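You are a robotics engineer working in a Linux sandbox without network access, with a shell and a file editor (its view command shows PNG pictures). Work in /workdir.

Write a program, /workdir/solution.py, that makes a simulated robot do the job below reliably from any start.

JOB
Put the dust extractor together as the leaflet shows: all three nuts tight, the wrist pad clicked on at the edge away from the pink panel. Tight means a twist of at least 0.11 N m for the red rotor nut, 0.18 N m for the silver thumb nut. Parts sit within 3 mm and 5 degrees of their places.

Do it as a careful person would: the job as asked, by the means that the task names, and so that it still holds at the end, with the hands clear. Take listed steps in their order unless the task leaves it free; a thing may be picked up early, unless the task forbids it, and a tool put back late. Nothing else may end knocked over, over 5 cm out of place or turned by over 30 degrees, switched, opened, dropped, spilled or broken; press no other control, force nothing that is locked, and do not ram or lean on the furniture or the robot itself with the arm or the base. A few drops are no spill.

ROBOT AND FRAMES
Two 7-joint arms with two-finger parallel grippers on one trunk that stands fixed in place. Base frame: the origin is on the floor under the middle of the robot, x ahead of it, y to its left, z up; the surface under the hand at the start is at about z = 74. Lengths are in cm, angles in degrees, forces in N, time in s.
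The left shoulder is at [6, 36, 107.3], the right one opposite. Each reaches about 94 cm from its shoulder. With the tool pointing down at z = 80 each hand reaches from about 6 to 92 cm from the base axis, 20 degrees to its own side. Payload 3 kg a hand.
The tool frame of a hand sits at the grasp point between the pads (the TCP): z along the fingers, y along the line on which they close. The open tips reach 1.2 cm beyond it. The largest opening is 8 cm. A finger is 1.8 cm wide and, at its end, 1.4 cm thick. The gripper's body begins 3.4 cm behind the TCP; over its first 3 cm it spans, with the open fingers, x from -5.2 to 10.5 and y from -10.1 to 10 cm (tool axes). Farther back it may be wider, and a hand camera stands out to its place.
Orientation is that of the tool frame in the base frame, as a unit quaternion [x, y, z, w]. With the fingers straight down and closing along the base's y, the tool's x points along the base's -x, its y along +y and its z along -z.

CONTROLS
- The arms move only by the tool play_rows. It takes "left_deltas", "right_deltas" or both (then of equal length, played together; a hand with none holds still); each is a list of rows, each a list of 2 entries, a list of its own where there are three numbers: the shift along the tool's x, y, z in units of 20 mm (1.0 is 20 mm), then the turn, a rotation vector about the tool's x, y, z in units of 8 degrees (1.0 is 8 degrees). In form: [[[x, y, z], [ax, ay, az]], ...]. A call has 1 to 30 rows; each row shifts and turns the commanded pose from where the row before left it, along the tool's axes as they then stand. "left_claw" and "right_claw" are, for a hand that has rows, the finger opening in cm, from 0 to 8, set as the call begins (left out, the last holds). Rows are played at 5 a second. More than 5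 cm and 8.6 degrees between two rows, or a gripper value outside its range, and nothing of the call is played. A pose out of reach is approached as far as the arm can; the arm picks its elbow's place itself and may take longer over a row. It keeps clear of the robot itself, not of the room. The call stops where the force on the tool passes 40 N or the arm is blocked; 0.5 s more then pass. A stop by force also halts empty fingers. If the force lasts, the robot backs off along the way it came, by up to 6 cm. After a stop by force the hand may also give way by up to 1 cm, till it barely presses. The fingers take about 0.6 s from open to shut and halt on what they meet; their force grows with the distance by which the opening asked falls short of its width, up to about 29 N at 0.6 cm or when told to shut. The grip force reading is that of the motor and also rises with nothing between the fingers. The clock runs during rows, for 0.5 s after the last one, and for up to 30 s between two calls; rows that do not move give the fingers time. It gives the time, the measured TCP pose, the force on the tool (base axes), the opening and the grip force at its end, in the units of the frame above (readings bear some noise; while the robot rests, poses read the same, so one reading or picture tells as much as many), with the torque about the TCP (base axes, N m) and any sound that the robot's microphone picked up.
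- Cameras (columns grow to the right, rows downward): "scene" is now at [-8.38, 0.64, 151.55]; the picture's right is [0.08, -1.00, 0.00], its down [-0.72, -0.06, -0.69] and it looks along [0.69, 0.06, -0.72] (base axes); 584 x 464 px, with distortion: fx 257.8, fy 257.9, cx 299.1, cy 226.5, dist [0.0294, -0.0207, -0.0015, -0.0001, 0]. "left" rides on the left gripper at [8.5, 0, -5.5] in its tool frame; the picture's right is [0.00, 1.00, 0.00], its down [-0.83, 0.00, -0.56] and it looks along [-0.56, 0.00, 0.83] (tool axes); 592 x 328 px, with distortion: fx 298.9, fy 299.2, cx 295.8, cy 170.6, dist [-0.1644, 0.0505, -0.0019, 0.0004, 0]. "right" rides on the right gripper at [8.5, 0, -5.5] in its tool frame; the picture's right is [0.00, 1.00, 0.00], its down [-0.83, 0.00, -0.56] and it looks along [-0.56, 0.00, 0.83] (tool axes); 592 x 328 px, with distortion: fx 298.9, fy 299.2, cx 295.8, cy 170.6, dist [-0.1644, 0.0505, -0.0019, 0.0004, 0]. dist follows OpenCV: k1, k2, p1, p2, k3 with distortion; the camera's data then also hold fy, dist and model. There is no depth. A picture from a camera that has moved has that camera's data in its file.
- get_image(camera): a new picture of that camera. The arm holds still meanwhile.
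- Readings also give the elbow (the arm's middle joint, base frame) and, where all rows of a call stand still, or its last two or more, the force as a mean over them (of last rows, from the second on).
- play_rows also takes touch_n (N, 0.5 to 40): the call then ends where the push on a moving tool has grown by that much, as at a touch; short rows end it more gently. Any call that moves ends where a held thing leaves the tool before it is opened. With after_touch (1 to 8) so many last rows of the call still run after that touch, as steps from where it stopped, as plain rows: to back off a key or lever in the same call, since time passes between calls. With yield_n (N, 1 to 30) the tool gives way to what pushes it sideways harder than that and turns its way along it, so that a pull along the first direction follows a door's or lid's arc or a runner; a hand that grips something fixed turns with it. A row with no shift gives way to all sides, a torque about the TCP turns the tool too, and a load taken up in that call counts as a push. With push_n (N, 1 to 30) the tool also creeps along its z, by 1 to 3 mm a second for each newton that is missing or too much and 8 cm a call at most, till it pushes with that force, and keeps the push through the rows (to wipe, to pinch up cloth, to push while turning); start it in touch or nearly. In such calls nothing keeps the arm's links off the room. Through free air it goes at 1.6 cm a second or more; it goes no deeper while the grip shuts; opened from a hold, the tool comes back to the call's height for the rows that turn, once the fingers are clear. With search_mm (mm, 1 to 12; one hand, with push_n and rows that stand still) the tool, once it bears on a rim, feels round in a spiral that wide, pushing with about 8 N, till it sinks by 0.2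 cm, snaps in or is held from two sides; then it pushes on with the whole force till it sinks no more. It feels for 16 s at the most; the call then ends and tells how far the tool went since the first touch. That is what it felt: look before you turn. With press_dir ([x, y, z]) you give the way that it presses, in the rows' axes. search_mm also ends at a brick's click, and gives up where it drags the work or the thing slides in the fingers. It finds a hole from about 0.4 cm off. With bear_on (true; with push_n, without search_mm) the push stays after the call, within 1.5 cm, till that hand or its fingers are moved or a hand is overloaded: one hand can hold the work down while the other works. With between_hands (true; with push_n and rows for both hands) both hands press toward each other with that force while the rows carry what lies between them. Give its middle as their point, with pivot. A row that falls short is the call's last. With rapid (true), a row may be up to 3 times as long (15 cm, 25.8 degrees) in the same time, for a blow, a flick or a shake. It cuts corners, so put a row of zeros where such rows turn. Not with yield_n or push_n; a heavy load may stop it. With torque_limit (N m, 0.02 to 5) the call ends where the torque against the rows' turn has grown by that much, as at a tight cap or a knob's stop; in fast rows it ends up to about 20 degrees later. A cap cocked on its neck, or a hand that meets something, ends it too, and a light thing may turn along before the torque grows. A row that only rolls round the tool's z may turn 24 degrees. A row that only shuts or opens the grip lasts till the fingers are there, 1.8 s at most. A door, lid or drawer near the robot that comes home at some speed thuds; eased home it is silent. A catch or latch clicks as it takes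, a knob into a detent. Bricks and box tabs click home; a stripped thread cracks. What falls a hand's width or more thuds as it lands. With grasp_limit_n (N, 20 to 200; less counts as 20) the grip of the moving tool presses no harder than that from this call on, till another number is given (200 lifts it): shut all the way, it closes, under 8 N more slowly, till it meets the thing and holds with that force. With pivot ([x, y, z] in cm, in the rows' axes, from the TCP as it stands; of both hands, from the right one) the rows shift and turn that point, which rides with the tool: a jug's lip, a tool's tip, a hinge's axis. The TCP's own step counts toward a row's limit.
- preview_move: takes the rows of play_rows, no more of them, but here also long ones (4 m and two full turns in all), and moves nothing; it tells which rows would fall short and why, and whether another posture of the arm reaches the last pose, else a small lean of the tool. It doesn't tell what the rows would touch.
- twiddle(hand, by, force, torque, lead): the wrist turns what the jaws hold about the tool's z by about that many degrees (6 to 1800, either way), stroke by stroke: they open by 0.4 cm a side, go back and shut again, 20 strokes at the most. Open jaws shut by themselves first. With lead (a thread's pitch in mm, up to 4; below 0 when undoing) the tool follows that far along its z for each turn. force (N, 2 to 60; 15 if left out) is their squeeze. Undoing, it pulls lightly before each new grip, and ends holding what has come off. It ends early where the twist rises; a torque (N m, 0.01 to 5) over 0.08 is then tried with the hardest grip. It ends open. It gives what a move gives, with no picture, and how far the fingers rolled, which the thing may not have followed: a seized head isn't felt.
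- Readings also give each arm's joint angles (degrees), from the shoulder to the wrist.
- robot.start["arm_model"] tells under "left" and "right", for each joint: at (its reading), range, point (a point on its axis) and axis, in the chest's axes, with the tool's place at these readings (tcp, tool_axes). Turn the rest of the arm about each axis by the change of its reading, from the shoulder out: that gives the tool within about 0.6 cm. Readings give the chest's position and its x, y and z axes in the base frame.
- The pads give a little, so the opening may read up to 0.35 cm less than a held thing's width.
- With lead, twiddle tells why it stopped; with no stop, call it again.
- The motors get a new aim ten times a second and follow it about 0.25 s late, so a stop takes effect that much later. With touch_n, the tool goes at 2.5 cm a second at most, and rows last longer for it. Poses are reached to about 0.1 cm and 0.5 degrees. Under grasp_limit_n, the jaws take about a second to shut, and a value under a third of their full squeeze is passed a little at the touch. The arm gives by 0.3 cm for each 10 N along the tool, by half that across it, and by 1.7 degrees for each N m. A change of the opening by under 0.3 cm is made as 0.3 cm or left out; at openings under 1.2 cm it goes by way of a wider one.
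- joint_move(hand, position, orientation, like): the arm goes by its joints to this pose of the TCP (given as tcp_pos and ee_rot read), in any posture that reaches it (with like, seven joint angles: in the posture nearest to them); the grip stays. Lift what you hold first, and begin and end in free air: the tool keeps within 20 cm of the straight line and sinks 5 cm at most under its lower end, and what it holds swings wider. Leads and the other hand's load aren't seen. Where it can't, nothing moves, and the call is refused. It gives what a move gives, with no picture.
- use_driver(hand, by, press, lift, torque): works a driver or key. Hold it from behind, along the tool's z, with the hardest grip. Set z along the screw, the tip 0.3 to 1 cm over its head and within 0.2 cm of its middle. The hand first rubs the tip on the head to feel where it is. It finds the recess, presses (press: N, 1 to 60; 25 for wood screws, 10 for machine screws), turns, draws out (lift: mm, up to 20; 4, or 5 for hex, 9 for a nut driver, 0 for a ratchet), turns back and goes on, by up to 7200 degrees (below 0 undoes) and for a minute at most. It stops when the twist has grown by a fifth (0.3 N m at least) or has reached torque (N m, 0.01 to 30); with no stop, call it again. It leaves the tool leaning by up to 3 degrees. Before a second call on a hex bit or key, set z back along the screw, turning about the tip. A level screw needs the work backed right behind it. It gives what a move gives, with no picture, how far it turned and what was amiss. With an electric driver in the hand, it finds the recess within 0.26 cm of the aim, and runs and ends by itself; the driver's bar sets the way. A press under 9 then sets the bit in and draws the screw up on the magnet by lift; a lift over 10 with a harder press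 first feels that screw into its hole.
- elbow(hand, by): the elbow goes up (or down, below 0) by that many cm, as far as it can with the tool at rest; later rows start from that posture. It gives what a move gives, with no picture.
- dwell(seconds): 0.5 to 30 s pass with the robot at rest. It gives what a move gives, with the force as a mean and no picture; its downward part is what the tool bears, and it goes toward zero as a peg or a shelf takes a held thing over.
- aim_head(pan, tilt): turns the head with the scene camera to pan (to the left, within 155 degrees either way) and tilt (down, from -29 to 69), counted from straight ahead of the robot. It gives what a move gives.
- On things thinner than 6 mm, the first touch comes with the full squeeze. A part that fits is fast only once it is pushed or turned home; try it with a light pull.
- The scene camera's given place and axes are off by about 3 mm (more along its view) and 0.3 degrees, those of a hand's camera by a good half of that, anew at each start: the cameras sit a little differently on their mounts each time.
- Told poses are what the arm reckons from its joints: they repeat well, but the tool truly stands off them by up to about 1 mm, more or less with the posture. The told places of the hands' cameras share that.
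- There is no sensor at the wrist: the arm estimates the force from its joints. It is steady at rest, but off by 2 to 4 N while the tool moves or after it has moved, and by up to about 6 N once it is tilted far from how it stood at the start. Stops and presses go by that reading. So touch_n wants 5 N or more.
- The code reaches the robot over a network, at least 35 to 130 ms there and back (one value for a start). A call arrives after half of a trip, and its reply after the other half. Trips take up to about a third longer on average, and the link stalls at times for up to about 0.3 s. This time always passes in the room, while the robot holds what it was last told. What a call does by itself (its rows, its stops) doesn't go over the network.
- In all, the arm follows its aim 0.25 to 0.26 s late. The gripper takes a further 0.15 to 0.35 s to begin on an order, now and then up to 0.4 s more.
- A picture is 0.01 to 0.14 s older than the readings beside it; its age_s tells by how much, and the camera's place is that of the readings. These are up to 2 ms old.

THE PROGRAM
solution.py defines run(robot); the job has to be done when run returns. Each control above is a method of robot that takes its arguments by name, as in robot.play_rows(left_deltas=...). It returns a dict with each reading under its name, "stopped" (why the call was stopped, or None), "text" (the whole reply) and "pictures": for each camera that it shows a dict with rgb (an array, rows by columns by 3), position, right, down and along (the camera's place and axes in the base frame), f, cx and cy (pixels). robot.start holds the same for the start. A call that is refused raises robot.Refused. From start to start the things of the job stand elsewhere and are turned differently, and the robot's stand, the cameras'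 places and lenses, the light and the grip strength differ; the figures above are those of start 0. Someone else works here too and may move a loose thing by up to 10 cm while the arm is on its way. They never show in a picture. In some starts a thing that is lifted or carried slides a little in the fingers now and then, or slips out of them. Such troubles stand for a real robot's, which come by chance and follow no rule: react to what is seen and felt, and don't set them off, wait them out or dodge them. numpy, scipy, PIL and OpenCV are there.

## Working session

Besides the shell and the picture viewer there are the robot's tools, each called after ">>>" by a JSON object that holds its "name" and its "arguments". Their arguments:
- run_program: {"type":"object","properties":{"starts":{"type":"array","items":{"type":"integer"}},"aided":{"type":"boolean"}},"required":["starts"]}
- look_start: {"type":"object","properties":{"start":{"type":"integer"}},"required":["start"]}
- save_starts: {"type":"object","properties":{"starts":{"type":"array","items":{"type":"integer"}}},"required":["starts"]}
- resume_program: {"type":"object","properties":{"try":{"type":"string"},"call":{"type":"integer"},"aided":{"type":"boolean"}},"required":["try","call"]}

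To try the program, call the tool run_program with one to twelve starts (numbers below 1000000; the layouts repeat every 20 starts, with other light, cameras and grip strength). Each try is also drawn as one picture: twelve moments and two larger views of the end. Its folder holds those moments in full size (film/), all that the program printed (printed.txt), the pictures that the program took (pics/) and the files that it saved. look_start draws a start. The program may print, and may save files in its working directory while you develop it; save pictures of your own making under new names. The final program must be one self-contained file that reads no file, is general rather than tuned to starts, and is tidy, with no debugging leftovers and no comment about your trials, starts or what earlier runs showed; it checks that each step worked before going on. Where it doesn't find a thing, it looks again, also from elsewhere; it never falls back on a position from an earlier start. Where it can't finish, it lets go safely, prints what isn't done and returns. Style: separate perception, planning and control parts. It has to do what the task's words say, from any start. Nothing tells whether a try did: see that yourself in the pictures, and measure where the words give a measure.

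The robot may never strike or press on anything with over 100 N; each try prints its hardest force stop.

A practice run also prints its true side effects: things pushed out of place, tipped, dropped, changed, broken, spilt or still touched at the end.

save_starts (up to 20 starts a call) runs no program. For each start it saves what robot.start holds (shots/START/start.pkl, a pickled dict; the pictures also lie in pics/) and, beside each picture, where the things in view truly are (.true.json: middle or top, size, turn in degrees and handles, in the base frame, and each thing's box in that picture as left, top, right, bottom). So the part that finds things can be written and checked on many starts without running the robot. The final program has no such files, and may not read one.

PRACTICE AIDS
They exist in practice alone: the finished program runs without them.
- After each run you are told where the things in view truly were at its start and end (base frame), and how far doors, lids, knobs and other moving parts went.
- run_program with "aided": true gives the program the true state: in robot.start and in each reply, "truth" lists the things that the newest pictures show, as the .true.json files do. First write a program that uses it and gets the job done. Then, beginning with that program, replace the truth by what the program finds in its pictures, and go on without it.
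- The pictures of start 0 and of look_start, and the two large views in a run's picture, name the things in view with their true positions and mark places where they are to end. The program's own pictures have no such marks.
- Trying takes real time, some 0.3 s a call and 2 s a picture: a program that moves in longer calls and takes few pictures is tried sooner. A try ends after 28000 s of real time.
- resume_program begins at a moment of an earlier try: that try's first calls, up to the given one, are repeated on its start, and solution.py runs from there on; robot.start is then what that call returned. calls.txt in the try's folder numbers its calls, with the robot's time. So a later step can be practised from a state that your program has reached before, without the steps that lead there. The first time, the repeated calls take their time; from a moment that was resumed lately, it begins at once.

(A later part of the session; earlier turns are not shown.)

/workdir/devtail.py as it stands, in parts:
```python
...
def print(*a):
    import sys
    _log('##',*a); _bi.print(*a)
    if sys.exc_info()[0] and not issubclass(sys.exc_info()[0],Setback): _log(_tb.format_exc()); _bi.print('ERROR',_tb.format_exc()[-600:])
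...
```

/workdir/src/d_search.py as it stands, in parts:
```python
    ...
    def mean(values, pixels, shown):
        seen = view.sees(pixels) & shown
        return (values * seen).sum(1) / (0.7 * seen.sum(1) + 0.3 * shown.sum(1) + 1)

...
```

>>> {"name": "run_program", "arguments": {"starts": [610,611,612,613,614,615,616,617,618,619], "aided": true}}

```text
start 610: the program ran to its end; ended at 742 s after 422 calls; force stops 0; side effects: none; picture: runs/048_start610/film.png
truly, at the start (base frame, cm): extractor housing middle [68.2, -4.3, 78.6], turned 65.0 degrees; extractor rotor middle [56.8, 18.7, 75.7], turned -13.0 degrees; filter frame middle [78.3, 20.3, 76.2], turned -94.0 degrees; filter cartridge middle [61.4, -24.3, 76.0], turned -27.0 degrees; filter cartridge middle [61.6, -35.6, 76.0], turned -90.0 degrees; extractor grille middle [78.6, -35.0, 75.6], turned -90.0 degrees; red rotor nut middle [53.2, 31.9, 74.5], turned 146.0 degrees; silver thumb nut middle [63.3, 28.7, 75.4], turned -94.0 degrees; silver thumb nut middle [68.6, 26.1, 75.4], turned -138.0 degrees; wrist pad middle [61.6, -43.8, 75.9], turned 0.0 degrees; rotor board middle [70.3, 20.8, 74.4], turned -94.0 degrees; door lever middle [28.9, 57.2, 102.1], turned to -0.0 degrees (shut 0.0, open 40.0); filter board middle [70.6, -35.0, 74.4], turned -90.0 degrees
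truly, at the end (base frame, cm): extractor housing middle [68.3, -4.3, 78.6], turned 61.0 degrees; filter frame middle [68.3, -4.3, 80.0], turned -119.0 degrees; filter cartridge middle [69.9, -1.4, 80.1], turned -119.0 degrees; filter cartridge middle [66.7, -7.2, 80.1], turned -119.0 degrees; extractor grille middle [68.4, -4.3, 82.2], turned 61.0 degrees; silver thumb nut middle [72.0, 2.3, 82.3], turned -147.0 degrees; silver thumb nut middle [64.6, -10.9, 82.3], turned 158.0 degrees; wrist pad middle [63.8, -1.8, 82.9], turned 61.0 degrees; door lever middle [28.9, 57.2, 102.1], turned to -0.0 degrees (shut 0.0, open 40.0); filter board middle [70.6, -35.0, 74.4], turned -90.0 degrees; rotor board middle [70.3, 20.8, 74.4], turned -94.0 degrees; black powder jar middle [79.6, -59.0, 76.1], turned -90.0 degrees
truly, parts that move: door lever turns from 0 (shut) to 40 (open) degrees: -0 at the start, -0 to -0 on the way, -0 at the end
The extractor is assembled.

start 611: the program ran to its end; ended at 847 s after 474 calls; force stops 0; side effects: none; picture: runs/048_start611/film.png
truly, at the start (base frame, cm): extractor housing middle [73.6, -5.8, 78.6], turned -92.0 degrees; extractor rotor middle [59.3, 13.5, 75.7], turned -139.0 degrees; filter frame middle [78.7, 19.3, 76.2], turned -92.0 degrees; filter cartridge middle [62.0, -23.7, 76.0], turned -31.0 degrees; filter cartridge middle [60.9, -35.7, 76.0], turned -88.0 degrees; extractor grille middle [80.7, -38.2, 75.6], turned -70.0 degrees; red rotor nut middle [55.9, 25.3, 75.3], turned 17.0 degrees; silver thumb nut middle [63.4, 27.2, 75.4], turned -92.0 degrees; silver thumb nut middle [68.0, 31.2, 75.1], turned -121.0 degrees; wrist pad middle [63.6, -45.0, 75.9], turned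 -134.0 degrees; filter board middle [69.8, -34.8, 74.4], turned -88.0 degrees; rotor board middle [70.7, 19.5, 74.4], turned -92.0 degrees; door lever middle [28.8, 57.2, 102.1], turned to -0.0 degrees (shut 0.0, open 40.0)
truly, at the end (base frame, cm): extractor housing middle [66.8, -4.2, 78.6], turned -92.0 degrees; filter frame middle [66.8, -4.2, 80.0], turned -92.0 degrees; filter cartridge middle [66.9, -0.9, 80.1], turned -92.0 degrees; filter cartridge middle [66.7, -7.5, 80.1], turned -91.0 degrees; extractor grille middle [66.8, -4.2, 82.2], turned -92.0 degrees; silver thumb nut middle [66.6, -11.8, 82.3], turned -158.0 degrees; silver thumb nut middle [67.1, 3.4, 82.3], turned -89.0 degrees; wrist pad middle [72.0, -4.3, 82.9], turned -92.0 degrees; filter board middle [69.8, -34.8, 74.4], turned -88.0 degrees; door lever middle [28.8, 57.2, 102.1], turned to -0.0 degrees (shut 0.0, open 40.0); rotor board middle [70.7, 19.5, 74.4], turned -91.0 degrees; black powder jar middle [79.6, -59.0, 76.1], turned -90.0 degrees
truly, parts that move: door lever turns from 0 (shut) to 40 (open) degrees: -0 at the start, -0 to -0 on the way, -0 at the end
silver nut: it leans and is laid flat first
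The extractor is assembled.

start 612: the program ran to its end; ended at 783 s after 452 calls; force stops 0; side effects: none; picture: runs/048_start612/film.png
truly, at the start (base frame, cm): extractor housing middle [65.6, -1.7, 78.6], turned 8.0 degrees; extractor rotor middle [47.9, 23.2, 75.7], turned 11.0 degrees; filter frame middle [68.6, 25.0, 76.2], turned -90.0 degrees; filter cartridge middle [50.9, -19.9, 76.0], turned 133.0 degrees; filter cartridge middle [51.5, -29.7, 76.0], turned -93.0 degrees; extractor grille middle [68.6, -26.4, 75.6], turned 102.0 degrees; red rotor nut middle [47.6, 32.5, 75.3], turned -90.0 degrees; silver thumb nut middle [53.1, 32.5, 75.4], turned -90.0 degrees; silver thumb nut middle [58.7, 33.8, 75.4], turned -93.0 degrees; wrist pad middle [51.0, -37.9, 75.9], turned -3.0 degrees; filter board middle [60.5, -29.6, 74.4], turned -93.0 degrees; rotor board middle [60.6, 25.0, 74.4], turned -90.0 degrees; purple towel middle [95.1, -33.6, 76.1], its own corners [[102.0, -31.5, 74.3], [97.4, -23.2, 74.3], [86.8, -23.9, 76.6], [85.4, -48.5, 75.3]], 32% lying open; black powder jar middle [69.6, -54.0, 76.1], turned -90.0 degrees; yellow powder jar middle [76.1, -54.0, 76.1], turned -90.0 degrees; green lacquer bottle middle [82.6, -54.0, 77.4], turned -90.0 degrees
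truly, at the end (base frame, cm): extractor housing middle [63.0, -1.5, 78.6], turned 5.0 degrees; filter frame middle [63.0, -1.5, 80.0], turned -175.0 degrees; filter cartridge middle [59.8, -1.8, 80.1], turned -175.0 degrees; filter cartridge middle [66.3, -1.2, 80.1], turned 5.0 degrees; extractor grille middle [63.1, -1.5, 82.2], turned 5.0 degrees; silver thumb nut middle [70.6, -0.8, 82.3], turned -152.0 degrees; silver thumb nut middle [55.4, -2.2, 82.3], turned -170.0 degrees; wrist pad middle [62.6, 3.7, 82.9], turned 5.0 degrees; filter board middle [60.5, -29.6, 74.4], turned -93.0 degrees; rotor board middle [60.6, 25.0, 74.4], turned -90.0 degrees; black powder jar middle [69.6, -54.0, 76.1], turned -90.0 degrees; yellow powder jar middle [76.1, -54.0, 76.1], turned -90.0 degrees; purple powder jar middle [69.6, -60.5, 76.1], turned -90.0 degrees; beige powder jar middle [76.1, -60.5, 76.1], turned -90.0 degrees; door lever middle [18.8, 62.2, 102.1], turned to -0.0 degrees (shut 0.0, open 40.0); green lacquer bottle middle [82.6, -54.0, 77.4], turned -90.0 degrees
truly, parts that move: door lever turns from 0 (shut) to 40 (open) degrees: -0 at the start, -0 to -0 on the way, -0 at the end
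The extractor is assembled.

start 613: the program ran to its end; ended at 884 s after 512 calls; force stops 0; side effects: none; picture: runs/048_start613/film.png
truly, at the start (base frame, cm): extractor housing middle [56.9, -1.7, 78.6], turned -100.0 degrees; extractor rotor middle [41.6, 23.2, 75.7], turned 176.0 degrees; filter frame middle [61.3, 27.7, 76.2], turned 92.0 degrees; filter cartridge middle [40.6, -18.7, 76.0], turned 12.0 degrees; filter cartridge middle [41.6, -30.6, 76.0], turned -90.0 degrees; extractor grille middle [60.8, -34.2, 75.6], turned 121.0 degrees; red rotor nut middle [34.2, 34.3, 75.3], turned -134.0 degrees; silver thumb nut middle [43.1, 32.5, 75.4], turned -90.0 degrees; silver thumb nut middle [48.6, 32.5, 75.4], turned -90.0 degrees; wrist pad middle [41.6, -38.8, 75.9], turned 0.0 degrees; rotor board middle [50.6, 25.0, 74.4], turned -90.0 degrees; dust extractor leaflet middle [83.2, 4.1, 87.3], turned -93.0 degrees; filter board middle [50.6, -30.0, 74.4], turned -90.0 degrees; door lever middle [8.9, 62.2, 102.1], turned to -0.0 degrees (shut 0.0, open 40.0); purple towel middle [85.1, -33.6, 76.1], its own corners [[92.0, -31.6, 74.3], [87.4, -23.3, 74.3], [76.8, -23.9, 76.6], [75.4, -48.6, 75.3]], 32% lying open
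truly, at the end (base frame, cm): extractor housing middle [55.1, -1.4, 78.6], turned -104.0 degrees; filter frame middle [55.1, -1.4, 80.0], turned 76.0 degrees; filter cartridge middle [55.9, 1.8, 80.1], turned -104.0 degrees; filter cartridge middle [54.3, -4.5, 80.1], turned -105.0 degrees; extractor grille middle [55.1, -1.3, 82.2], turned -104.0 degrees; silver thumb nut middle [53.2, -8.7, 82.3], turned -157.0 degrees; silver thumb nut middle [56.9, 6.0, 82.3], turned -147.0 degrees; wrist pad middle [60.1, -2.6, 82.9], turned 76.0 degrees; filter board middle [50.6, -30.0, 74.4], turned -90.0 degrees; rotor board middle [50.6, 25.0, 74.4], turned -90.0 degrees; black powder jar middle [59.6, -54.0, 76.1], turned -90.0 degrees; yellow powder jar middle [66.1, -54.0, 76.1], turned -90.0 degrees; purple powder jar middle [59.6, -60.5, 76.1], turned -90.0 degrees; green lacquer bottle middle [72.6, -54.0, 77.4], turned -90.0 degrees; beige powder jar middle [66.1, -60.5, 76.1], turned -90.0 degrees; orange lacquer bottle middle [72.6, -60.5, 77.4], turned -90.0 degrees
truly, parts that move: door lever turns from 0 (shut) to 40 (open) degrees: -0 at the start, -0 to -0 on the way, -0 at the end
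cartridge: it has moved
cartridge: the right hand was stopped: stopped in row 6 (right hand): the held thing left the tool; the commanded pose is now the measured one
The extractor is assembled.

start 614: the program ran to its end; ended at 961 s after 515 calls; force stops 0; side effects: none; picture: runs/048_start614/film.png
truly, at the start (base frame, cm): extractor housing middle [69.0, -7.0, 78.6], turned 169.0 degrees; extractor rotor middle [50.6, 14.2, 75.7], turned 145.0 degrees; filter frame middle [75.4, 14.1, 76.2], turned 86.0 degrees; filter cartridge middle [55.3, -24.9, 76.0], turned 127.0 degrees; filter cartridge middle [56.6, -35.6, 76.0], turned -90.0 degrees; extractor grille middle [73.6, -35.0, 75.6], turned -90.0 degrees; red rotor nut middle [49.6, 24.9, 75.3], turned -165.0 degrees; silver thumb nut middle [58.0, 25.6, 75.4], turned -95.0 degrees; silver thumb nut middle [67.1, 27.4, 75.4], turned 143.0 degrees; wrist pad middle [56.6, -43.8, 75.9], turned 0.0 degrees; filter board middle [65.6, -35.0, 74.4], turned -90.0 degrees; rotor board middle [64.8, 17.4, 74.4], turned -95.0 degrees
truly, at the end (base frame, cm): extractor housing middle [63.4, -3.9, 78.6], turned 162.0 degrees; filter frame middle [63.5, -3.9, 80.0], turned -18.0 degrees; filter cartridge middle [66.6, -5.0, 80.1], turned 162.0 degrees; filter cartridge middle [60.3, -2.9, 80.1], turned -18.0 degrees; extractor grille middle [63.5, -3.9, 82.2], turned 162.0 degrees; silver thumb nut middle [56.2, -1.6, 82.3], turned -13.0 degrees; silver thumb nut middle [70.6, -6.2, 82.3], turned 81.0 degrees; wrist pad middle [61.9, -8.9, 82.9], turned -18.0 degrees; filter board middle [65.6, -35.0, 74.4], turned -90.0 degrees; rotor board middle [64.8, 17.4, 74.4],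 turned -95.0 degrees; black powder jar middle [74.6, -59.0, 76.1], turned -90.0 degrees; yellow powder jar middle [81.1, -59.0, 76.1], turned -90.0 degrees; purple powder jar middle [74.6, -65.5, 76.1], turned -90.0 degrees
grille: the right hand was stopped: stopped in row 4 (right hand): the held thing left the tool; the commanded pose is now the measured one
silver nut: the left hand was stopped: stopped in row 5 (left hand): the held thing left the tool; the commanded pose is now the measured one
silver nut: it had toppled and is laid right first
The extractor is assembled.

start 615: the program ran to its end; ended at 869 s after 510 calls; force stops 0; side effects: none; picture: runs/048_start615/film.png
truly, at the start (base frame, cm): extractor housing middle [67.7, -3.4, 78.6], turned -67.0 degrees; extractor rotor middle [46.2, 14.7, 75.7], turned -103.0 degrees; filter frame middle [68.6, 25.0, 76.2], turned -90.0 degrees; filter cartridge middle [51.6, -21.8, 76.0], turned -90.0 degrees; filter cartridge middle [51.6, -30.6, 76.0], turned -90.0 degrees; extractor grille middle [68.9, -24.8, 75.6], turned -5.0 degrees; red rotor nut middle [50.0, 25.6, 75.3], turned 34.0 degrees; silver thumb nut middle [53.1, 32.5, 75.4], turned -90.0 degrees; silver thumb nut middle [58.6, 32.5, 75.4], turned -90.0 degrees; wrist pad middle [51.6, -38.8, 75.9], turned 0.0 degrees; rotor board middle [60.6, 25.0, 74.4], turned -90.0 degrees; filter board middle [60.6, -30.0, 74.4], turned -90.0 degrees
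truly, at the end (base frame, cm): extractor housing middle [65.8, -1.7, 78.6], turned -69.0 degrees; filter frame middle [65.7, -1.7, 80.0], turned -69.0 degrees; filter cartridge middle [64.6, 1.4, 80.1], turned -69.0 degrees; filter cartridge middle [67.0, -4.8, 80.1], turned -69.0 degrees; extractor grille middle [65.8, -1.7, 82.2], turned -69.0 degrees; silver thumb nut middle [63.1, 5.4, 82.3], turned 153.0 degrees; silver thumb nut middle [68.5, -8.8, 82.3], turned -153.0 degrees; wrist pad middle [70.7, 0.2, 82.9], turned 111.0 degrees; filter board middle [60.6, -30.0, 74.4], turned -90.0 degrees; rotor board middle [60.6, 25.0, 74.4], turned -90.0 degrees; black powder jar middle [69.6, -54.0, 76.1], turned -90.0 degrees; yellow powder jar middle [76.1, -54.0, 76.1], turned -90.0 degrees; purple powder jar middle [69.6, -60.5, 76.1], turned -90.0 degrees; beige powder jar middle [76.1, -60.5, 76.1], turned -90.0 degrees; door lever middle [18.8, 62.2, 102.1], turned to -0.0 degrees (shut 0.0, open 40.0); green lacquer bottle middle [82.6, -54.0, 77.4], turned -90.0 degrees
truly, parts that move: door lever turns from 0 (shut) to 40 (open) degrees: -0 at the start, -0 to -0 on the way, -0 at the end
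red nut: the left hand was stopped: stopped in row 6 (left hand): the held thing left the tool; the commanded pose is now the measured one
cartridge: the fingers came down on something
grille: the right hand was stopped: stopped in row 4 (right hand): the held thing left the tool; the commanded pose is now the measured one
The extractor is assembled.

start 616: the program ran to its end; ended at 908 s after 524 calls; force stops 0; side effects: none; picture: runs/048_start616/film.png
truly, at the start (base frame, cm): extractor housing middle [60.5, 1.0, 78.6], turned 15.0 degrees; extractor rotor middle [45.3, 22.6, 75.7], turned -39.0 degrees; filter frame middle [64.0, 30.5, 76.2], turned -88.0 degrees; filter cartridge middle [45.3, -16.1, 76.0], turned 100.0 degrees; filter cartridge middle [46.7, -25.8, 76.0], turned -90.0 degrees; extractor grille middle [63.7, -25.2, 75.6], turned -90.0 degrees; red rotor nut middle [38.5, 40.7, 75.0], turned 66.0 degrees; silver thumb nut middle [48.2, 37.4, 75.4], turned -88.0 degrees; silver thumb nut middle [53.7, 37.6, 75.4], turned -88.0 degrees; wrist pad middle [46.7, -34.0, 75.9], turned 0.0 degrees; rotor board middle [56.0, 30.2, 74.4], turned -88.0 degrees; filter board middle [55.7, -25.2, 74.4], turned -90.0 degrees
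truly, at the end (base frame, cm): extractor housing middle [58.0, 1.4, 78.6], turned 11.0 degrees; filter frame middle [58.0, 1.3, 80.0], turned -169.0 degrees; filter cartridge middle [61.2, 2.0, 80.1], turned -169.0 degrees; filter cartridge middle [54.8, 0.7, 80.1], turned 11.0 degrees; extractor grille middle [58.0, 1.4, 82.2], turned 11.0 degrees; silver thumb nut middle [65.4, 2.8, 82.3], turned -154.0 degrees; silver thumb nut middle [50.5, -0.1, 82.3], turned -164.0 degrees; wrist pad middle [57.0, 6.6, 82.9], turned 11.0 degrees; rotor board middle [56.0, 30.2, 74.4], turned -88.0 degrees; filter board middle [55.7, -25.2, 74.4], turned -90.0 degrees; black powder jar middle [64.6, -49.0, 76.1], turned -90.0 degrees; yellow powder jar middle [71.1, -49.0, 76.1], turned -90.0 degrees; purple powder jar middle [64.6, -55.5, 76.1], turned -90.0 degrees; beige powder jar middle [71.1, -55.5, 76.1], turned -90.0 degrees; green lacquer bottle middle [77.6, -49.0, 77.4], turned -90.0 degrees; orange lacquer bottle middle [77.6, -55.5, 77.4], turned -90.0 degrees
red nut: it leans and is laid flat first
The extractor is assembled.

start 617: the program ran to its end; ended at 835 s after 499 calls; force stops 0; side effects: none; picture: runs/048_start617/film.png
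truly, at the start (base frame, cm): extractor housing middle [61.6, -6.2, 78.6], turned 30.0 degrees; extractor rotor middle [54.8, 14.1, 75.7], turned 139.0 degrees; filter frame middle [73.6, 20.0, 76.2], turned -90.0 degrees; filter cartridge middle [55.8, -25.3, 76.0], turned -88.0 degrees; filter cartridge middle [56.1, -34.1, 76.0], turned -88.0 degrees; extractor grille middle [76.7, -37.2, 75.6], turned -69.0 degrees; red rotor nut middle [50.9, 30.7, 75.3], turned 8.0 degrees; silver thumb nut middle [58.1, 27.5, 75.4], turned -90.0 degrees; silver thumb nut middle [63.6, 27.5, 75.4], turned -90.0 degrees; wrist pad middle [56.4, -42.3, 75.9], turned 2.0 degrees; filter board middle [65.1, -33.2, 74.4], turned -88.0 degrees; rotor board middle [65.6, 20.0, 74.4], turned -90.0 degrees; door lever middle [23.8, 57.2, 102.1], turned to -0.0 degrees (shut 0.0, open 40.0)
truly, at the end (base frame, cm): extractor housing middle [64.1, -5.3, 78.6], turned 29.0 degrees; filter frame middle [64.2, -5.3, 80.0], turned -151.0 degrees; filter cartridge middle [61.4, -6.9, 80.1], turned -151.0 degrees; filter cartridge middle [67.1, -3.7, 80.1], turned -151.0 degrees; extractor grille middle [64.1, -5.2, 82.2], turned 29.0 degrees; silver thumb nut middle [70.8, -1.7, 82.3], turned -144.0 degrees; silver thumb nut middle [57.4, -9.0, 82.3], turned -160.0 degrees; wrist pad middle [61.6, -0.7, 82.9], turned 29.0 degrees; filter board middle [65.1, -33.2, 74.4], turned -88.0 degrees; rotor board middle [65.6, 20.0, 74.4], turned -90.0 degrees; door lever middle [23.8, 57.2, 102.1], turned to -0.0 degrees (shut 0.0, open 40.0); black powder jar middle [74.6, -59.0, 76.1], turned -90.0 degrees; yellow powder jar middle [81.1, -59.0, 76.1], turned -90.0 degrees; purple powder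 jar middle [74.6, -65.5, 76.1], turned -90.0 degrees
truly, parts that move: door lever turns from 0 (shut) to 40 (open) degrees: -0 at the start, -0 to -0 on the way, -0 at the end
The extractor is assembled.

start 618: the program ran to its end; ended at 1024 s after 561 calls; force stops 0; side effects: none; picture: runs/048_start618/film.png
truly, at the start (base frame, cm): extractor housing middle [60.9, -4.8, 78.6], turned 160.0 degrees; extractor rotor middle [45.4, 19.8, 75.7], turned -129.0 degrees; filter frame middle [68.8, 16.8, 76.2], turned 102.0 degrees; filter cartridge middle [51.6, -21.8, 76.0], turned -90.0 degrees; filter cartridge middle [51.6, -30.6, 76.0], turned -90.0 degrees; extractor grille middle [69.2, -32.3, 75.6], turned -104.0 degrees; red rotor nut middle [46.8, 36.5, 75.1], turned 108.0 degrees; silver thumb nut middle [53.1, 32.5, 75.4], turned -90.0 degrees; silver thumb nut middle [63.3, 33.1, 75.4], turned -28.0 degrees; wrist pad middle [51.6, -38.8, 75.9], turned 0.0 degrees; rotor board middle [60.6, 25.0, 74.4], turned -90.0 degrees; filter board middle [60.6, -30.0, 74.4], turned -90.0 degrees; door lever middle [18.8, 62.2, 102.1], turned to -0.0 degrees (shut 0.0, open 40.0)
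truly, at the end (base frame, cm): extractor housing middle [60.9, -5.0, 78.6], turned 156.0 degrees; filter frame middle [60.9, -5.0, 80.0], turned -24.0 degrees; filter cartridge middle [64.1, -6.3, 80.1], turned -24.0 degrees; filter cartridge middle [58.0, -3.6, 80.1], turned -24.0 degrees; extractor grille middle [61.0, -5.0, 82.2], turned 156.0 degrees; silver thumb nut middle [67.8, -8.1, 82.3], turned -151.0 degrees; silver thumb nut middle [54.0, -1.9, 82.3], turned 129.0 degrees; wrist pad middle [58.8, -9.8, 82.9], turned -24.0 degrees; filter board middle [60.6, -30.0, 74.4], turned -90.0 degrees; rotor board middle [60.6, 25.0, 74.4], turned -90.0 degrees; black powder jar middle [69.6, -54.0, 76.1], turned -90.0 degrees; yellow powder jar middle [76.1, -54.0, 76.1], turned -90.0 degrees; purple powder jar middle [69.6, -60.5, 76.1], turned -90.0 degrees; beige powder jar middle [76.1, -60.5, 76.1], turned -90.0 degrees; door lever middle [18.8, 62.2, 102.1], turned to -0.0 degrees (shut 0.0, open 40.0); green lacquer bottle middle [82.6, -54.0, 77.4], turned -90.0 degrees
truly, parts that move: door lever turns from 0 (shut) to 40 (open) degrees: -0 at the start, -0 to -0 on the way, -0 at the end
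red nut: it leans and is laid flat first
While clearing the hand: the left hand was stopped: stopped in row 5 (left hand): the held thing left the tool; the commanded pose is now the measured one
red nut: it had toppled and is laid right first
silver nut: the left hand was stopped: stopped in row 10 (left hand): the held thing left the tool; the commanded pose is now the measured one
silver nut: it had toppled and is laid right first
The extractor is assembled.

start 619: the program ran to its end; ended at 763 s after 435 calls; force stops 0; side effects: none; picture: runs/048_start619/film.png
truly, at the start (base frame, cm): extractor housing middle [65.7, -7.0, 78.6], turned -163.0 degrees; extractor rotor middle [53.1, 13.2, 75.6], turned -65.0 degrees; filter frame middle [74.4, 26.2, 76.2], turned -87.0 degrees; filter cartridge middle [56.6, -21.8, 76.0], turned -90.0 degrees; filter cartridge middle [56.6, -30.6, 76.0], turned -90.0 degrees; extractor grille middle [73.6, -30.0, 75.6], turned -90.0 degrees; red rotor nut middle [50.3, 25.6, 75.3], turned -116.0 degrees; silver thumb nut middle [58.5, 32.9, 75.4], turned -87.0 degrees; silver thumb nut middle [64.0, 33.1, 75.4], turned -87.0 degrees; wrist pad middle [56.6, -38.8, 75.9], turned 0.0 degrees; rotor board middle [66.4, 25.8, 74.4], turned -87.0 degrees; filter board middle [65.6, -30.0, 74.4], turned -90.0 degrees; door lever middle [23.8, 62.2, 102.1], turned to -0.0 degrees (shut 0.0, open 40.0)
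truly, at the end (base frame, cm): extractor housing middle [66.0, -1.6, 78.6], turned -167.0 degrees; filter frame middle [66.0, -1.5, 80.0], turned -167.0 degrees; filter cartridge middle [69.2, -0.7, 80.1], turned 13.0 degrees; filter cartridge middle [62.9, -2.3, 80.1], turned 13.0 degrees; extractor grille middle [66.0, -1.6, 82.2], turned -167.0 degrees; silver thumb nut middle [58.6, -3.3, 82.3], turned -149.0 degrees; silver thumb nut middle [73.4, 0.2, 82.3], turned -148.0 degrees; wrist pad middle [67.2, -6.6, 82.9], turned 13.0 degrees; filter board middle [65.6, -30.0, 74.4], turned -90.0 degrees; rotor board middle [66.4, 25.8, 74.4], turned -87.0 degrees; black powder jar middle [74.6, -54.0, 76.1], turned -90.0 degrees; door lever middle [23.8, 62.2, 102.1], turned to -0.0 degrees (shut 0.0, open 40.0); purple powder jar middle [74.6, -60.5, 76.1], turned -90.0 degrees; yellow powder jar middle [81.1, -54.0, 76.1], turned -90.0 degrees; beige powder jar middle [81.1, -60.5, 76.1], turned -90.0 degrees
truly, parts that move: door lever turns from 0 (shut) to 40 (open) degrees: -0 at the start, -0 to -0 on the way, -0 at the end
The extractor is assembled.
```

```bash
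cd /workdir && ./S 048; W=230 ./L2 048_start615 "came down" 14 10
```

```text
048_start610 find< [0.74, 0.76, 0.77] tw [0.3, 0.31, 0.3] ey 37.31 judge< [0.53, 0.58] track< [0.56, 0.65] surveys 1 locates 9 shots 63
048_start611 find< [0.39, 0.65, 0.69] tw [0.34, 0.19, 0.27, 0.32] ey 38.5 judge< [0.51, 0.57] track< [0.51, 0.57] surveys 1 locates 10 shots 72
048_start612 find< [0.71, 0.73, 0.73] tw [0.35, 0.24, 0.25, 0.44] ey 40.29 judge< [0.52, 0.56] track< [0.53, 0.63] surveys 1 locates 9 shots 65
048_start613 find< [0.74, 0.74, 0.74] tw [0.43, 0.26, 0.15, 0.26] ey 37.4 judge< [0.59, 0.59] track< [0.59, 0.63] surveys 1 locates 11 shots 76
048_start614 find< [0.63, 0.71, 0.71] tw [0.42, 0.35, 0.34] ey 42.29 judge< [0.53, 0.54] track< [0.47, 0.56] surveys 1 locates 12 shots 81
048_start615 find< [0.72, 0.74, 0.76] tw [0.47, 0.37, 0.16, 0.32] ey 37.69 judge< [0.55, 0.57] track< [0.52, 0.63] surveys 1 locates 12 shots 81
048_start616 find< [0.64, 0.65, 0.72] tw [0.31, 0.18, 0.12, 0.17, 0.29, 0.22, 0.2, 0.29] ey 37.0 judge< [0.55, 0.57] track< [0.54, 0.62] surveys 1 locates 10 shots 72
048_start617 find< [0.76, 0.76, 0.78] tw [0.48, 0.16, 0.23, 0.18, 0.13, 0.18, 0.29, 0.36] ey 38.6 judge< [0.55, 0.55] track< [0.58, 0.61] surveys 1 locates 9 shots 65
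048_start618 find< [0.64, 0.64, 0.66] tw [0.29, 0.24, 0.15, 0.31, 0.29] ey 40.3 judge< [0.54, 0.58] track< [0.46, 0.6] surveys 1 locates 13 shots 89
048_start619 find< [0.72, 0.75, 0.75] tw [0.32, 0.31, 0.31] ey 39.59 judge< [0.57, 0.6] track< [0.65, 0.65] surveys 1 locates 9 shots 65
429.4 > complete cartridge call 255
429.4 > make_room cartridge call 255
433.0 c256 r 8 {'claw': 7.0} p [49.12, -20.67, 90.03] h-25.1 F [-0.2, 0.4, -1.2] w 7.02 0.1 j7 45.0 ey -32.99 
436.1 c258 r 12 {'claw': 7.0} p [50.31, -24.5, 89.98] h59.7 F [0.8, 2.5, -1.4] w 7.02 0.0 j7 -44.9 ey -33.8 
436.1 find cartridge 0.88(51.61 -21.90 74.77 y89.9 t0.3) 
436.1 located (51.61 -21.90 74.79 y89.9 t0.0) T[51.6 -21.8 74.8 y-90 t0]
436.1 best_grasp (51.61 -21.90 74.79 y89.9 t0.0) T[51.6 -21.8 74.8 y-90 t0] heading -0 lean 0 open 2.0 drawback 0 crowd 0 strain 17 
438.7 c260 r 9 {'claw': 2.0} p [51.64, -21.91, 90.06] h-0.2 F [-0.2, 0.0, -3.0] w 2.0 0.1 j7 18.4 ey -33.09 
440.1 c261 r 4 p [51.59, -21.9, 82.9] h-0.1 F [-0.5, 1.3, -1.5] w 2.0 0.1 j7 20.2 ey -32.01 
440.1 best_grasp (51.61 -21.88 74.79 y89.9 t0.0) T[51.6 -21.8 74.8 y-90 t0] heading -0 lean 0 open 2.0 drawback 0 crowd 0 strain 17 
441.1 c263 r 2 {'claw': 2.0} p [51.59, -21.91, 82.91] h-0.1 F [-0.4, 1.3, -1.6] w 2.0 0.0 j7 20.2 ey -32.01 
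445.3 c264 r 20 {'touch_n': 6.0} p [51.66, -21.94, 78.41] h-0.1 F [0.1, 0.7, 1.6] w 2.0 0.1 j7 21.4 ey -31.19 ['stopped in row 18 : the force on the tool changed by as much as was asked']
446.4 c265 r 5 {'touch_n': 6.0} p [51.68, -21.93, 78.41] h-0.1 F [1.0, 1.5, 0.7] w 2.0 0.0 j7 21.5 ey -31.19 ['stopped in row 3 : the force on the tool changed by as much as was asked']
447.5 c266 r 5 {'touch_n': 6.0} p [51.65, -21.93, 78.41] h-0.1 F [0.0, 0.2, 0.0] w 2.0 0.1 j7 21.5 ey -31.19 ['stopped in row 3 : the force on the tool changed by as much as was asked']
447.5 ## cartridge: the fingers came down on something
447.5 > let_go call 266
449.7 c267 r 8 p [51.66, -21.91, 92.07] h-0.1 F [-0.7, 1.7, 0.3] w 2.0 0.0 j7 17.6 ey -33.31 
449.7 > make_room cartridge call 267
452.4 c268 r 5 {'claw': 7.0} p [49.08, -20.59, 89.91] h-25.1 F [2.5, 1.1, -1.1] w 6.96 0.2 j7 45.3 ey -33.01 
455.5 c270 r 12 {'claw': 7.0} p [50.26, -24.42, 89.94] h59.7 F [-0.2, 0.7, -3.2] w 6.96 0.0 j7 -44.9 ey -33.79 
455.5 find cartridge 0.90(50.40 -24.65 74.78 y91.8 t0.2) 
455.5 located (50.40 -24.65 74.79 y91.8 t0.0) T[50.4 -24.5 74.8 y-88 t0]
455.5 best_grasp (50.40 -24.65 74.79 y91.8 t0.0) T[50.4 -24.5 74.8 y-88 t0] heading 2 lean 0 open 2.0 drawback 0 crowd 0 strain 13 
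459.1 c272 r 8 {'claw': 2.0} p [50.37, -24.66, 89.93] h1.9 F [0.3, 0.5, -1.3] w 2.03 0.1 j7 12.4 ey -33.8 
460.5 c273 r 4 p [50.42, -24.66, 82.93] h2.1 F [-2.2, -1.0, 0.3] w 2.03 0.1 j7 13.9 ey -32.9 
```

```bash
cd /workdir && grep -n "> complete\|twist" runs/048_start616/log.txt | cut -c1-100; awk '/twist 0.1[0-9]|twist 0.2[0-9]/{for(i=NR-9;i<NR;i++)print a[i]; print; print "--"}{a[NR]=$0}' runs/048_start616/log.txt | cut -c1-150 | head -70
```

```text
1:   0.0 > complete rotor call 0
98: 117.4 > complete red nut call 59
261: 348.6   twist 0.310
269: 355.2 > complete frame call 204
317: 411.5 > complete cartridge call 235
351: 448.3 > complete cartridge call 256
384: 482.6 > complete grille call 276
419: 517.8 > complete silver nut call 298
496: 646.9   twist 0.180
509: 664.9   twist 0.120
522: 681.7   twist 0.170
535: 699.2   twist 0.290
543: 704.1 > complete silver nut call 405
619: 826.6   twist 0.220
632: 843.8   twist 0.200
646: 861.2   twist 0.290
654: 866.1 > complete wrist pad call 499
 637.2       c357 l 11  p [65.41, 2.93, 83.21] h65.3 F [-0.4, -0.3, -0.5] Mz 0.04 w 3.39 0.0 j7 89.5 ey 21.0 
 638.4       c358 l 1 {'claw': 0} p [65.42, 2.94, 83.21] h65.0 F [1.8, 0.4, 0.2] Mz 0.06 w 2.5 34.7 j7 89.2 ey 20.99 
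 639.6       c359 l 3  p [65.42, 2.94, 83.21] h58.9 F [1.2, -0.4, 0.8] Mz 0.1 w 2.46 35.3 j7 83.7 ey 21.3 
 640.8       c360 l 3  p [65.42, 2.95, 83.21] h53.0 F [-2.3, 0.4, 2.8] Mz 0.26 w 2.46 35.0 j7 78.5 ey 21.5 
 642.0       c361 l 3  p [65.42, 2.96, 83.21] h47.4 F [-2.1, 1.1, 1.4] Mz 0.24 w 2.46 34.8 j7 73.5 ey 21.79 
 643.1       c362 l 3  p [65.41, 2.96, 83.21] h41.3 F [-2.4, 0.6, 2.4] Mz 0.16 w 2.46 35.3 j7 68.0 ey 21.98 
 644.3       c363 l 3  p [65.43, 2.98, 83.21] h35.3 F [1.2, 1.0, 1.7] Mz 0.07 w 2.5 35.7 j7 62.7 ey 22.29 
 645.5       c364 l 3  p [65.37, 2.95, 83.22] h29.0 F [-3.6, 0.7, 3.0] Mz 0.27 w 2.5 35.3 j7 57.1 ey 22.52 
 646.9       c365 l 1 {'claw': 3.37} p [65.43, 2.95, 83.2] h29.0 F [-0.7, -0.7, 1.6] Mz 0.09 w 3.39 0.2 j7 57.0 ey 22.49 
 646.9   twist 0.180
--
 655.5       c369 l 11  p [65.42, 2.98, 83.18] h65.1 F [0.3, -0.4, 1.1] Mz 0.01 w 3.39 0.1 j7 88.9 ey 20.91 
 656.6       c370 l 1 {'claw': 0} p [65.46, 2.98, 83.18] h64.9 F [4.3, -1.5, 1.3] Mz 0.12 w 2.5 35.4 j7 88.8 ey 20.91 
 657.8       c371 l 3  p [65.46, 2.98, 83.18] h58.8 F [-0.1, 0.9, 1.5] Mz -0.02 w 2.5 34.9 j7 83.4 ey 21.19 
 659.0       c372 l 3  p [65.44, 2.95, 83.18] h53.0 F [0.4, 0.4, 0.0] Mz -0.03 w 2.5 34.8 j7 78.2 ey 21.48 
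 660.2       c373 l 3  p [65.44, 2.95, 83.18] h47.0 F [0.9, 1.1, 0.1] Mz 0.05 w 2.46 35.1 j7 72.9 ey 21.7 
 661.4       c374 l 3  p [65.45, 2.96, 83.17] h41.5 F [-0.2, 1.9, 2.5] Mz 0.19 w 2.46 35.1 j7 67.8 ey 21.89 
 662.5       c375 l 3  p [65.44, 2.96, 83.17] h35.2 F [1.8, 0.5, 1.1] Mz 0.12 w 2.5 35.0 j7 62.2 ey 22.19 
 663.7       c376 l 3  p [65.41, 2.94, 83.17] h29.1 F [-1.7, 2.1, 2.8] Mz 0.16 w 2.5 34.8 j7 56.9 ey 22.5 
 664.9       c377 l 1 {'claw': 3.37} p [65.41, 2.93, 83.18] h29.0 F [-0.1, 1.4, 1.6] Mz 0.07 w 3.39 0.0 j7 56.7 ey 22.5 
 664.9   twist 0.120
--
 672.3       c381 l 11  p [65.41, 2.93, 83.22] h64.8 F [-1.0, -0.2, 2.0] Mz -0.06 w 3.39 0.1 j7 88.6 ey 20.91 
 673.5       c382 l 1 {'claw': 0} p [65.44, 2.94, 83.22] h64.8 F [0.3, -0.1, 1.5] Mz -0.08 w 2.5 34.9 j7 88.6 ey 20.91 
 674.7       c383 l 3  p [65.45, 2.94, 83.22] h59.1 F [-5.3, 2.9, 4.3] Mz 0.2 w 2.5 34.7 j7 83.4 ey 21.1 
 675.9       c384 l 3  p [65.43, 2.92, 83.22] h53.1 F [2.0, 1.2, 2.7] Mz 0.05 w 2.5 34.7 j7 78.1 ey 21.4 
 677.0       c385 l 3  p [65.42, 2.91, 83.22] h46.7 F [-1.5, 1.8, 2.2] Mz -0.03 w 2.46 35.2 j7 72.5 ey 21.71 
 678.2       c386 l 3  p [65.44, 2.93, 83.22] h41.2 F [0.9, 0.4, 1.3] Mz 0.01 w 2.46 35.1 j7 67.5 ey 21.88 
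 679.4       c387 l 3  p [65.4, 2.91, 83.22] h35.2 F [-1.2, 0.6, 1.3] Mz 0.19 w 2.5 34.9 j7 62.1 ey 22.22 
 680.5       c388 l 3  p [65.42, 2.93, 83.22] h28.9 F [0.8, 0.8, 1.3] Mz 0.1 w 2.5 34.7 j7 56.6 ey 22.4 
 681.7       c389 l 1 {'claw': 3.37} p [65.42, 2.92, 83.22] h28.9 F [0.2, 0.8, 1.3] Mz 0.03 w 3.39 0.2 j7 56.6 ey 22.4 
 681.7   twist 0.170
--
 689.8       c393 l 11  p [65.41, 2.92, 83.22] h65.1 F [-0.5, -0.5, 0.9] Mz 0.13 w 3.43 0.0 j7 89.0 ey 20.79 
 690.9       c394 l 1 {'claw': 0} p [65.45, 2.96, 83.23] h65.1 F [0.1, 0.1, 1.2] Mz 0.23 w 2.5 34.6 j7 88.9 ey 20.79 
 692.1       c395 l 3  p [65.44, 2.93, 83.23] h59.1 F [1.2, 0.2, 0.8] Mz 0.22 w 2.5 34.5 j7 83.7 ey 21.01 
 693.3       c396 l 3  p [65.44, 2.93, 83.22] h53.1 F [-1.5, 0.1, 2.1] Mz 0.06 w 2.5 34.7 j7 78.3 ey 21.32 
 694.5       c397 l 3  p [65.44, 2.92, 83.22] h46.8 F [-2.9, 3.0, 2.7] Mz -0.14 w 2.46 34.6 j7 72.7 ey 21.6 
 695.6       c398 l 3  p [65.46, 2.94, 83.22] h41.3 F [-0.9, 1.0, 2.0] Mz 0.15 w 2.46 35.1 j7 67.7 ey 21.8 
 696.8       c399 l 3  p [65.42, 2.91, 83.22] h35.4 F [-0.4, 0.8, 1.4] Mz 0.17 w 2.46 35.3 j7 62.5 ey 21.99 
 698.0       c400 l 3  p [65.47, 2.94, 83.21] h29.1 F [1.7, 1.5, 1.4] Mz 0.11 w 2.5 35.2 j7 56.9 ey 22.3 
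 699.2       c401 l 1 {'claw': 3.37} p [65.43, 2.92, 83.2] h28.9 F [0.8, 1.0, 1.3] Mz -0.07 w 3.39 0.1 j7 56.5 ey 22.39 
 699.2   twist 0.290
--
 817.2       c463 l 11  p [50.62, -0.1, 83.18] h55.2 F [0.5, 0.8, 1.5] Mz -0.02 w 3.39 0.1 j7 89.6 ey 21.09 
 818.4       c464 l 1 {'claw': 0} p [50.58, -0.1, 83.23] h55.0 F [-2.7, 3.7, 4.1] Mz -0.07 w 2.5 34.7 j7 89.3 ey 21.2 
 819.6       c465 l 3  p [50.6, -0.09, 83.23] h48.7 F [-3.0, 5.5, 2.1] Mz -0.03 w 2.46 34.9 j7 84.1 ey 21.4 
 820.8       c466 l 3  p [50.58, -0.12, 83.23] h43.2 F [-1.2, 1.5, 1.9] Mz 0.23 w 2.46 35.1 j7 79.2 ey 21.61 
 821.9       c467 l 3  p [50.59, -0.11, 83.23] h37.1 F [1.3, -0.5, 0.6] Mz 0.19 w 2.46 34.9 j7 73.7 ey 21.81 
 823.1       c468 l 3  p [50.6, -0.11, 83.23] h31.4 F [-0.7, 0.9, 3.3] Mz 0.2 w 2.46 35.0 j7 68.7 ey 21.99 
 824.3       c469 l 3  p [50.6, -0.11, 83.23] h25.3 F [-1.4, 0.7, 0.9] Mz 0.17 w 2.5 34.4 j7 63.3 ey 22.21 
 825.4       c470 l 3  p [50.61, -0.12, 83.22] h19.2 F [-0.5, 1.6, 1.7] Mz 0.12 w 2.5 34.6 j7 57.8 ey 22.4 
 826.6       c471 l 1 {'claw': 3.37} p [50.61, -0.12, 83.22] h18.6 F [-0.4, 1.4, 0.4] Mz 0.01 w 3.39 0.1 j7 57.4 ey 22.4 
 826.6   twist 0.220
--
 834.4       c475 l 11  p [50.63, -0.06, 83.21] h55.2 F [0.2, 0.6, 2.1] Mz 0.06 w 3.39 0.2 j7 89.5 ey 21.08 
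 835.6       c476 l 1 {'claw': 0} p [50.51, -0.11, 83.22] h55.0 F [-4.0, 3.5, 4.2] Mz 0.18 w 2.5 35.1 j7 89.5 ey 21.1 
 836.8       c477 l 3  p [50.52, -0.1, 83.21] h49.0 F [-4.4, 3.7, 0.8] Mz 0.23 w 2.5 34.8 j7 84.1 ey 21.3 
 838.0       c478 l 3  p [50.51, -0.11, 83.2] h43.0 F [-5.0, 2.1, 4.0] Mz -0.08 w 2.5 34.7 j7 78.5 ey 21.63 
 839.1       c479 l 3  p [50.58, -0.04, 83.19] h36.8 F [-1.4, 2.9, 0.9] Mz 0.04 w 2.46 34.7 j7 73.0 ey 21.79 
 840.3       c480 l 3  p [50.51, -0.12, 83.18] h31.4 F [-2.6, 2.1, 1.1] Mz 0.12 w 2.46 35.6 j7 68.3 ey 21.89 
 841.5       c481 l 3  p [50.56, -0.09, 83.18] h25.1 F [-2.8, 3.2, 2.7] Mz 0.23 w 2.5 35.3 j7 62.9 ey 22.1 
 842.6       c482 l 3  p [50.53, -0.11, 83.18] h19.1 F [-1.0, 1.9, 1.7] Mz 0.2 w 2.5 35.3 j7 57.5 ey 22.28 
 843.8       c483 l 1 {'claw': 3.37} p [50.57, -0.23, 83.16] h19.0 F [-0.5, 0.3, 0.4] Mz 0.03 w 3.39 0.0 j7 57.6 ey 22.28 
 843.8   twist 0.200
--
 851.1       c487 l 11  p [50.65, -0.09, 83.18] h55.1 F [-0.3, 1.3, 0.3] Mz -0.17 w 3.31 0.1 j7 89.0 ey 20.99 
 852.5       c488 l 1 {'claw': 0} p [50.5, -0.11, 83.16] h55.0 F [-1.1, 1.6, 0.5] Mz -0.06 w 2.5 35.2 j7 89.0 ey 20.99 
 853.7       c489 l 3  p [50.46, -0.16, 83.15] h49.0 F [-1.1, 0.3, 1.4] Mz 0.02 w 2.5 34.9 j7 83.7 ey 21.2 
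 854.8       c490 l 3  p [50.52, -0.09, 83.15] h43.3 F [-2.5, 3.1, 2.6] Mz 0.09 w 2.5 35.1 j7 78.5 ey 21.41 
```

```bash
cd /workdir && cat > TW <<'E'
#!/usr/bin/env python3
import glob,re,sys,numpy as np
for d in sorted(sum((glob.glob('runs/%s_start*'%r) for r in sys.argv[1:]),[])):
    try: L=open(d+'/log.txt').read().split('\n')
    except: continue
    part=None; out=[]; cur=[]; base=[]
    mz=lambda l:float(re.search(r' Mz (\S+)',l)[1])
    for i,l in enumerate(L):
        m=re.search(r'> complete (\D+) call',l)
        if m:
            if cur: out.append((part,cur)); cur=[]
            part=m[1]
        if ' twist ' in l:
            C=[x for x in L[max(i-14,0):i] if ' Mz ' in x][-9:]
            cur.append([mz(x) for x in C]); gf=float(re.search(r' w \S+ (\S+)',C[-2])[1])
    s=d[5:]+' gf %.0f '%gf if out else d
    for part,c in out:
        c=np.array(c); base+=list(c[:,0])+list(c[:,-1])
        s+='| %s n%d mean %.2f last %.2f '%(part[:3],len(c),c[:,3:8].mean(),c[-1,3:8].mean())
    if base: print(s,'| base %.2f sd %.2f'%(np.mean(base),np.std(base)))
E
chmod +x TW; ./TW 044 045 048
```

```text
044_start400 gf 34 | red n1 mean 0.20 last 0.20 | sil n1 mean 0.16 last 0.16 | sil n1 mean 0.18 last 0.18  | base 0.00 sd 0.05
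044_start401 gf 37 | red n1 mean 0.05 last 0.05 | sil n1 mean -0.03 last -0.03 | sil n1 mean 0.11 last 0.11  | base -0.10 sd 0.08
044_start402 gf 33 | red n1 mean -0.04 last -0.04 | sil n3 mean -0.08 last -0.13 | sil n1 mean -0.02 last -0.02  | base -0.18 sd 0.09
044_start403 gf 35 | red n1 mean 0.24 last 0.24 | sil n1 mean 0.19 last 0.19 | sil n1 mean 0.17 last 0.17  | base 0.03 sd 0.12
044_start404 gf 37 | red n1 mean 0.13 last 0.13 | sil n1 mean 0.11 last 0.11 | sil n2 mean 0.05 last 0.03  | base -0.07 sd 0.03
044_start405 gf 37 | red n1 mean 0.19 last 0.19 | sil n1 mean 0.18 last 0.18 | sil n1 mean 0.09 last 0.09  | base -0.02 sd 0.04
044_start406 gf 28 | red n1 mean 0.13 last 0.13 | sil n3 mean 0.10 last 0.16 | sil n2 mean 0.12 last 0.08  | base -0.02 sd 0.10
044_start407 gf 42 | red n1 mean 0.01 last 0.01 | sil n1 mean 0.02 last 0.02 | sil n1 mean 0.08 last 0.08  | base -0.30 sd 0.05
044_start408 gf 38 | red n1 mean 0.12 last 0.12 | sil n1 mean 0.18 last 0.18 | sil n1 mean 0.14 last 0.14  | base -0.05 sd 0.05
044_start409 gf 37 | red n1 mean 0.30 last 0.30 | sil n1 mean 0.31 last 0.31 | sil n1 mean 0.28 last 0.28  | base 0.04 sd 0.07
045_start410 gf 39 | red n1 mean -0.01 last -0.01 | sil n1 mean 0.16 last 0.16 | sil n1 mean -0.04 last -0.04  | base -0.07 sd 0.07
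045_start411 gf 42 | red n1 mean 0.13 last 0.13 | sil n1 mean 0.10 last 0.10 | sil n1 mean 0.02 last 0.02  | base -0.09 sd 0.07
045_start412 gf 44 | red n1 mean 0.35 last 0.35 | sil n1 mean 0.42 last 0.42 | sil n1 mean 0.35 last 0.35  | base -0.02 sd 0.06
045_start413 gf 31 | red n1 mean 0.31 last 0.31 | sil n1 mean 0.25 last 0.25 | sil n1 mean 0.29 last 0.29  | base 0.11 sd 0.08
045_start414 gf 36 | red n1 mean 0.14 last 0.14 | sil n1 mean 0.26 last 0.26 | sil n1 mean 0.12 last 0.12  | base 0.01 sd 0.05
045_start415 gf 30 | red n1 mean 0.24 last 0.24 | sil n1 mean 0.05 last 0.05 | sil n1 mean 0.20 last 0.20  | base 0.00 sd 0.05
045_start416 gf 30 | red n1 mean 0.24 last 0.24 | sil n1 mean 0.23 last 0.23 | sil n1 mean 0.17 last 0.17  | base 0.01 sd 0.05
045_start417 gf 42 | red n1 mean 0.33 last 0.33 | sil n1 mean 0.24 last 0.24 | sil n1 mean 0.19 last 0.19  | base -0.01 sd 0.03
045_start418 gf 30 | red n1 mean 0.24 last 0.24 | sil n1 mean 0.25 last 0.25 | sil n1 mean 0.20 last 0.20  | base 0.05 sd 0.06
045_start419 gf 31 | red n1 mean 0.14 last 0.14 | sil n1 mean 0.31 last 0.31 | sil n1 mean 0.30 last 0.30  | base 0.10 sd 0.08
048_start610 gf 32 | red n1 mean 0.07 last 0.07 | sil n1 mean 0.07 last 0.07 | sil n1 mean 0.00 last 0.00  | base -0.11 sd 0.03
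048_start611 gf 35 | red n1 mean 0.07 last 0.07 | sil n2 mean 0.09 last 0.14 | sil n1 mean 0.11 last 0.11  | base -0.10 sd 0.07
048_start612 gf 42 | red n1 mean 0.06 last 0.06 | sil n2 mean 0.02 last -0.02 | sil n1 mean 0.18 last 0.18  | base -0.14 sd 0.06
048_start613 gf 31 | red n1 mean 0.11 last 0.11 | sil n1 mean 0.09 last 0.09 | sil n2 mean 0.03 last 0.00  | base -0.02 sd 0.06
048_start614 gf 38 | red n1 mean 0.11 last 0.11 | sil n1 mean 0.04 last 0.04 | sil n1 mean 0.17 last 0.17  | base -0.09 sd 0.06
048_start615 gf 34 | red n1 mean 0.52 last 0.52 | sil n1 mean 0.36 last 0.36 | sil n2 mean 0.33 last 0.37  | base 0.21 sd 0.05
048_start616 gf 35 | red n1 mean 0.22 last 0.22 | sil n4 mean 0.11 last 0.07 | sil n3 mean 0.15 last 0.15  | base 0.01 sd 0.07
048_start617 gf 38 | red n1 mean 0.26 last 0.26 | sil n6 mean 0.20 last 0.20 | sil n1 mean 0.30 last 0.30  | base 0.07 sd 0.07
048_start618 gf 31 | red n1 mean 0.10 last 0.10 | sil n3 mean -0.04 last -0.05 | sil n1 mean 0.05 last 0.05  | base -0.12 sd 0.06
048_start619 gf 33 | red n1 mean 0.29 last 0.29 | sil n1 mean 0.21 last 0.21 | sil n1 mean 0.38 last 0.38  | base 0.12 sd 0.06
```

```bash
cd /workdir && ls; ls old; grep -l twiddle runs/*/calls.txt | cut -d/ -f2 | tr '\n' ' '; echo; for r in $(ls runs | cut -c1-3 | sort -u); do echo -n "$r:$(ls -d runs/${r}_* | wc -l) "; done
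```

```text
L
L2
Q
R
S
TW
cases.pkl
data
dev.py
devtail.py
ed.py
geo.py
h1.py
lib0.py
mk
mont.py
mounts.pkl
o1.txt
o2.txt
old
pics
runs
shots
shp.py
slips.py
solution.py
src
start0
t1.py
t10.py
t11.py
t12.py
t13.py
t14.py
t15.py
t16.py
t17.py
t18.py
t19.py
t2.py
t20.py
t21.py
t22.py
t23.py
t24.py
t25.py
t26.py
t27.py
t28.py
t3.py
t4.py
t5.py
t6.py
t7.py
t8.py
t9.py
tab.py
v
x1.py
x2.py
x3.py
x4.py
x5.py
x6.py
final_047.py
src_v1
src_v2
src_v3
src_v4
src_v5
src_v6
006_start12 007_start12 008_start12 009_start12 010_start12 011_start12 016_start12 
002:1 003:1 004:1 005:1 006:1 007:1 008:1 009:1 010:1 011:1 012:2 013:10 014:10 015:2 016:1 017:2 018:1 019:1 020:4 021:2 022:12 023:1 024:12 025:1 026:1 027:1 028:4 029:10 030:7 031:6 032:1 033:5 034:2 035:2 036:1 037:4 038:4 039:6 040:5 041:2 042:1 043:1 044:10 045:10 046:7 047:10 048:10 
```

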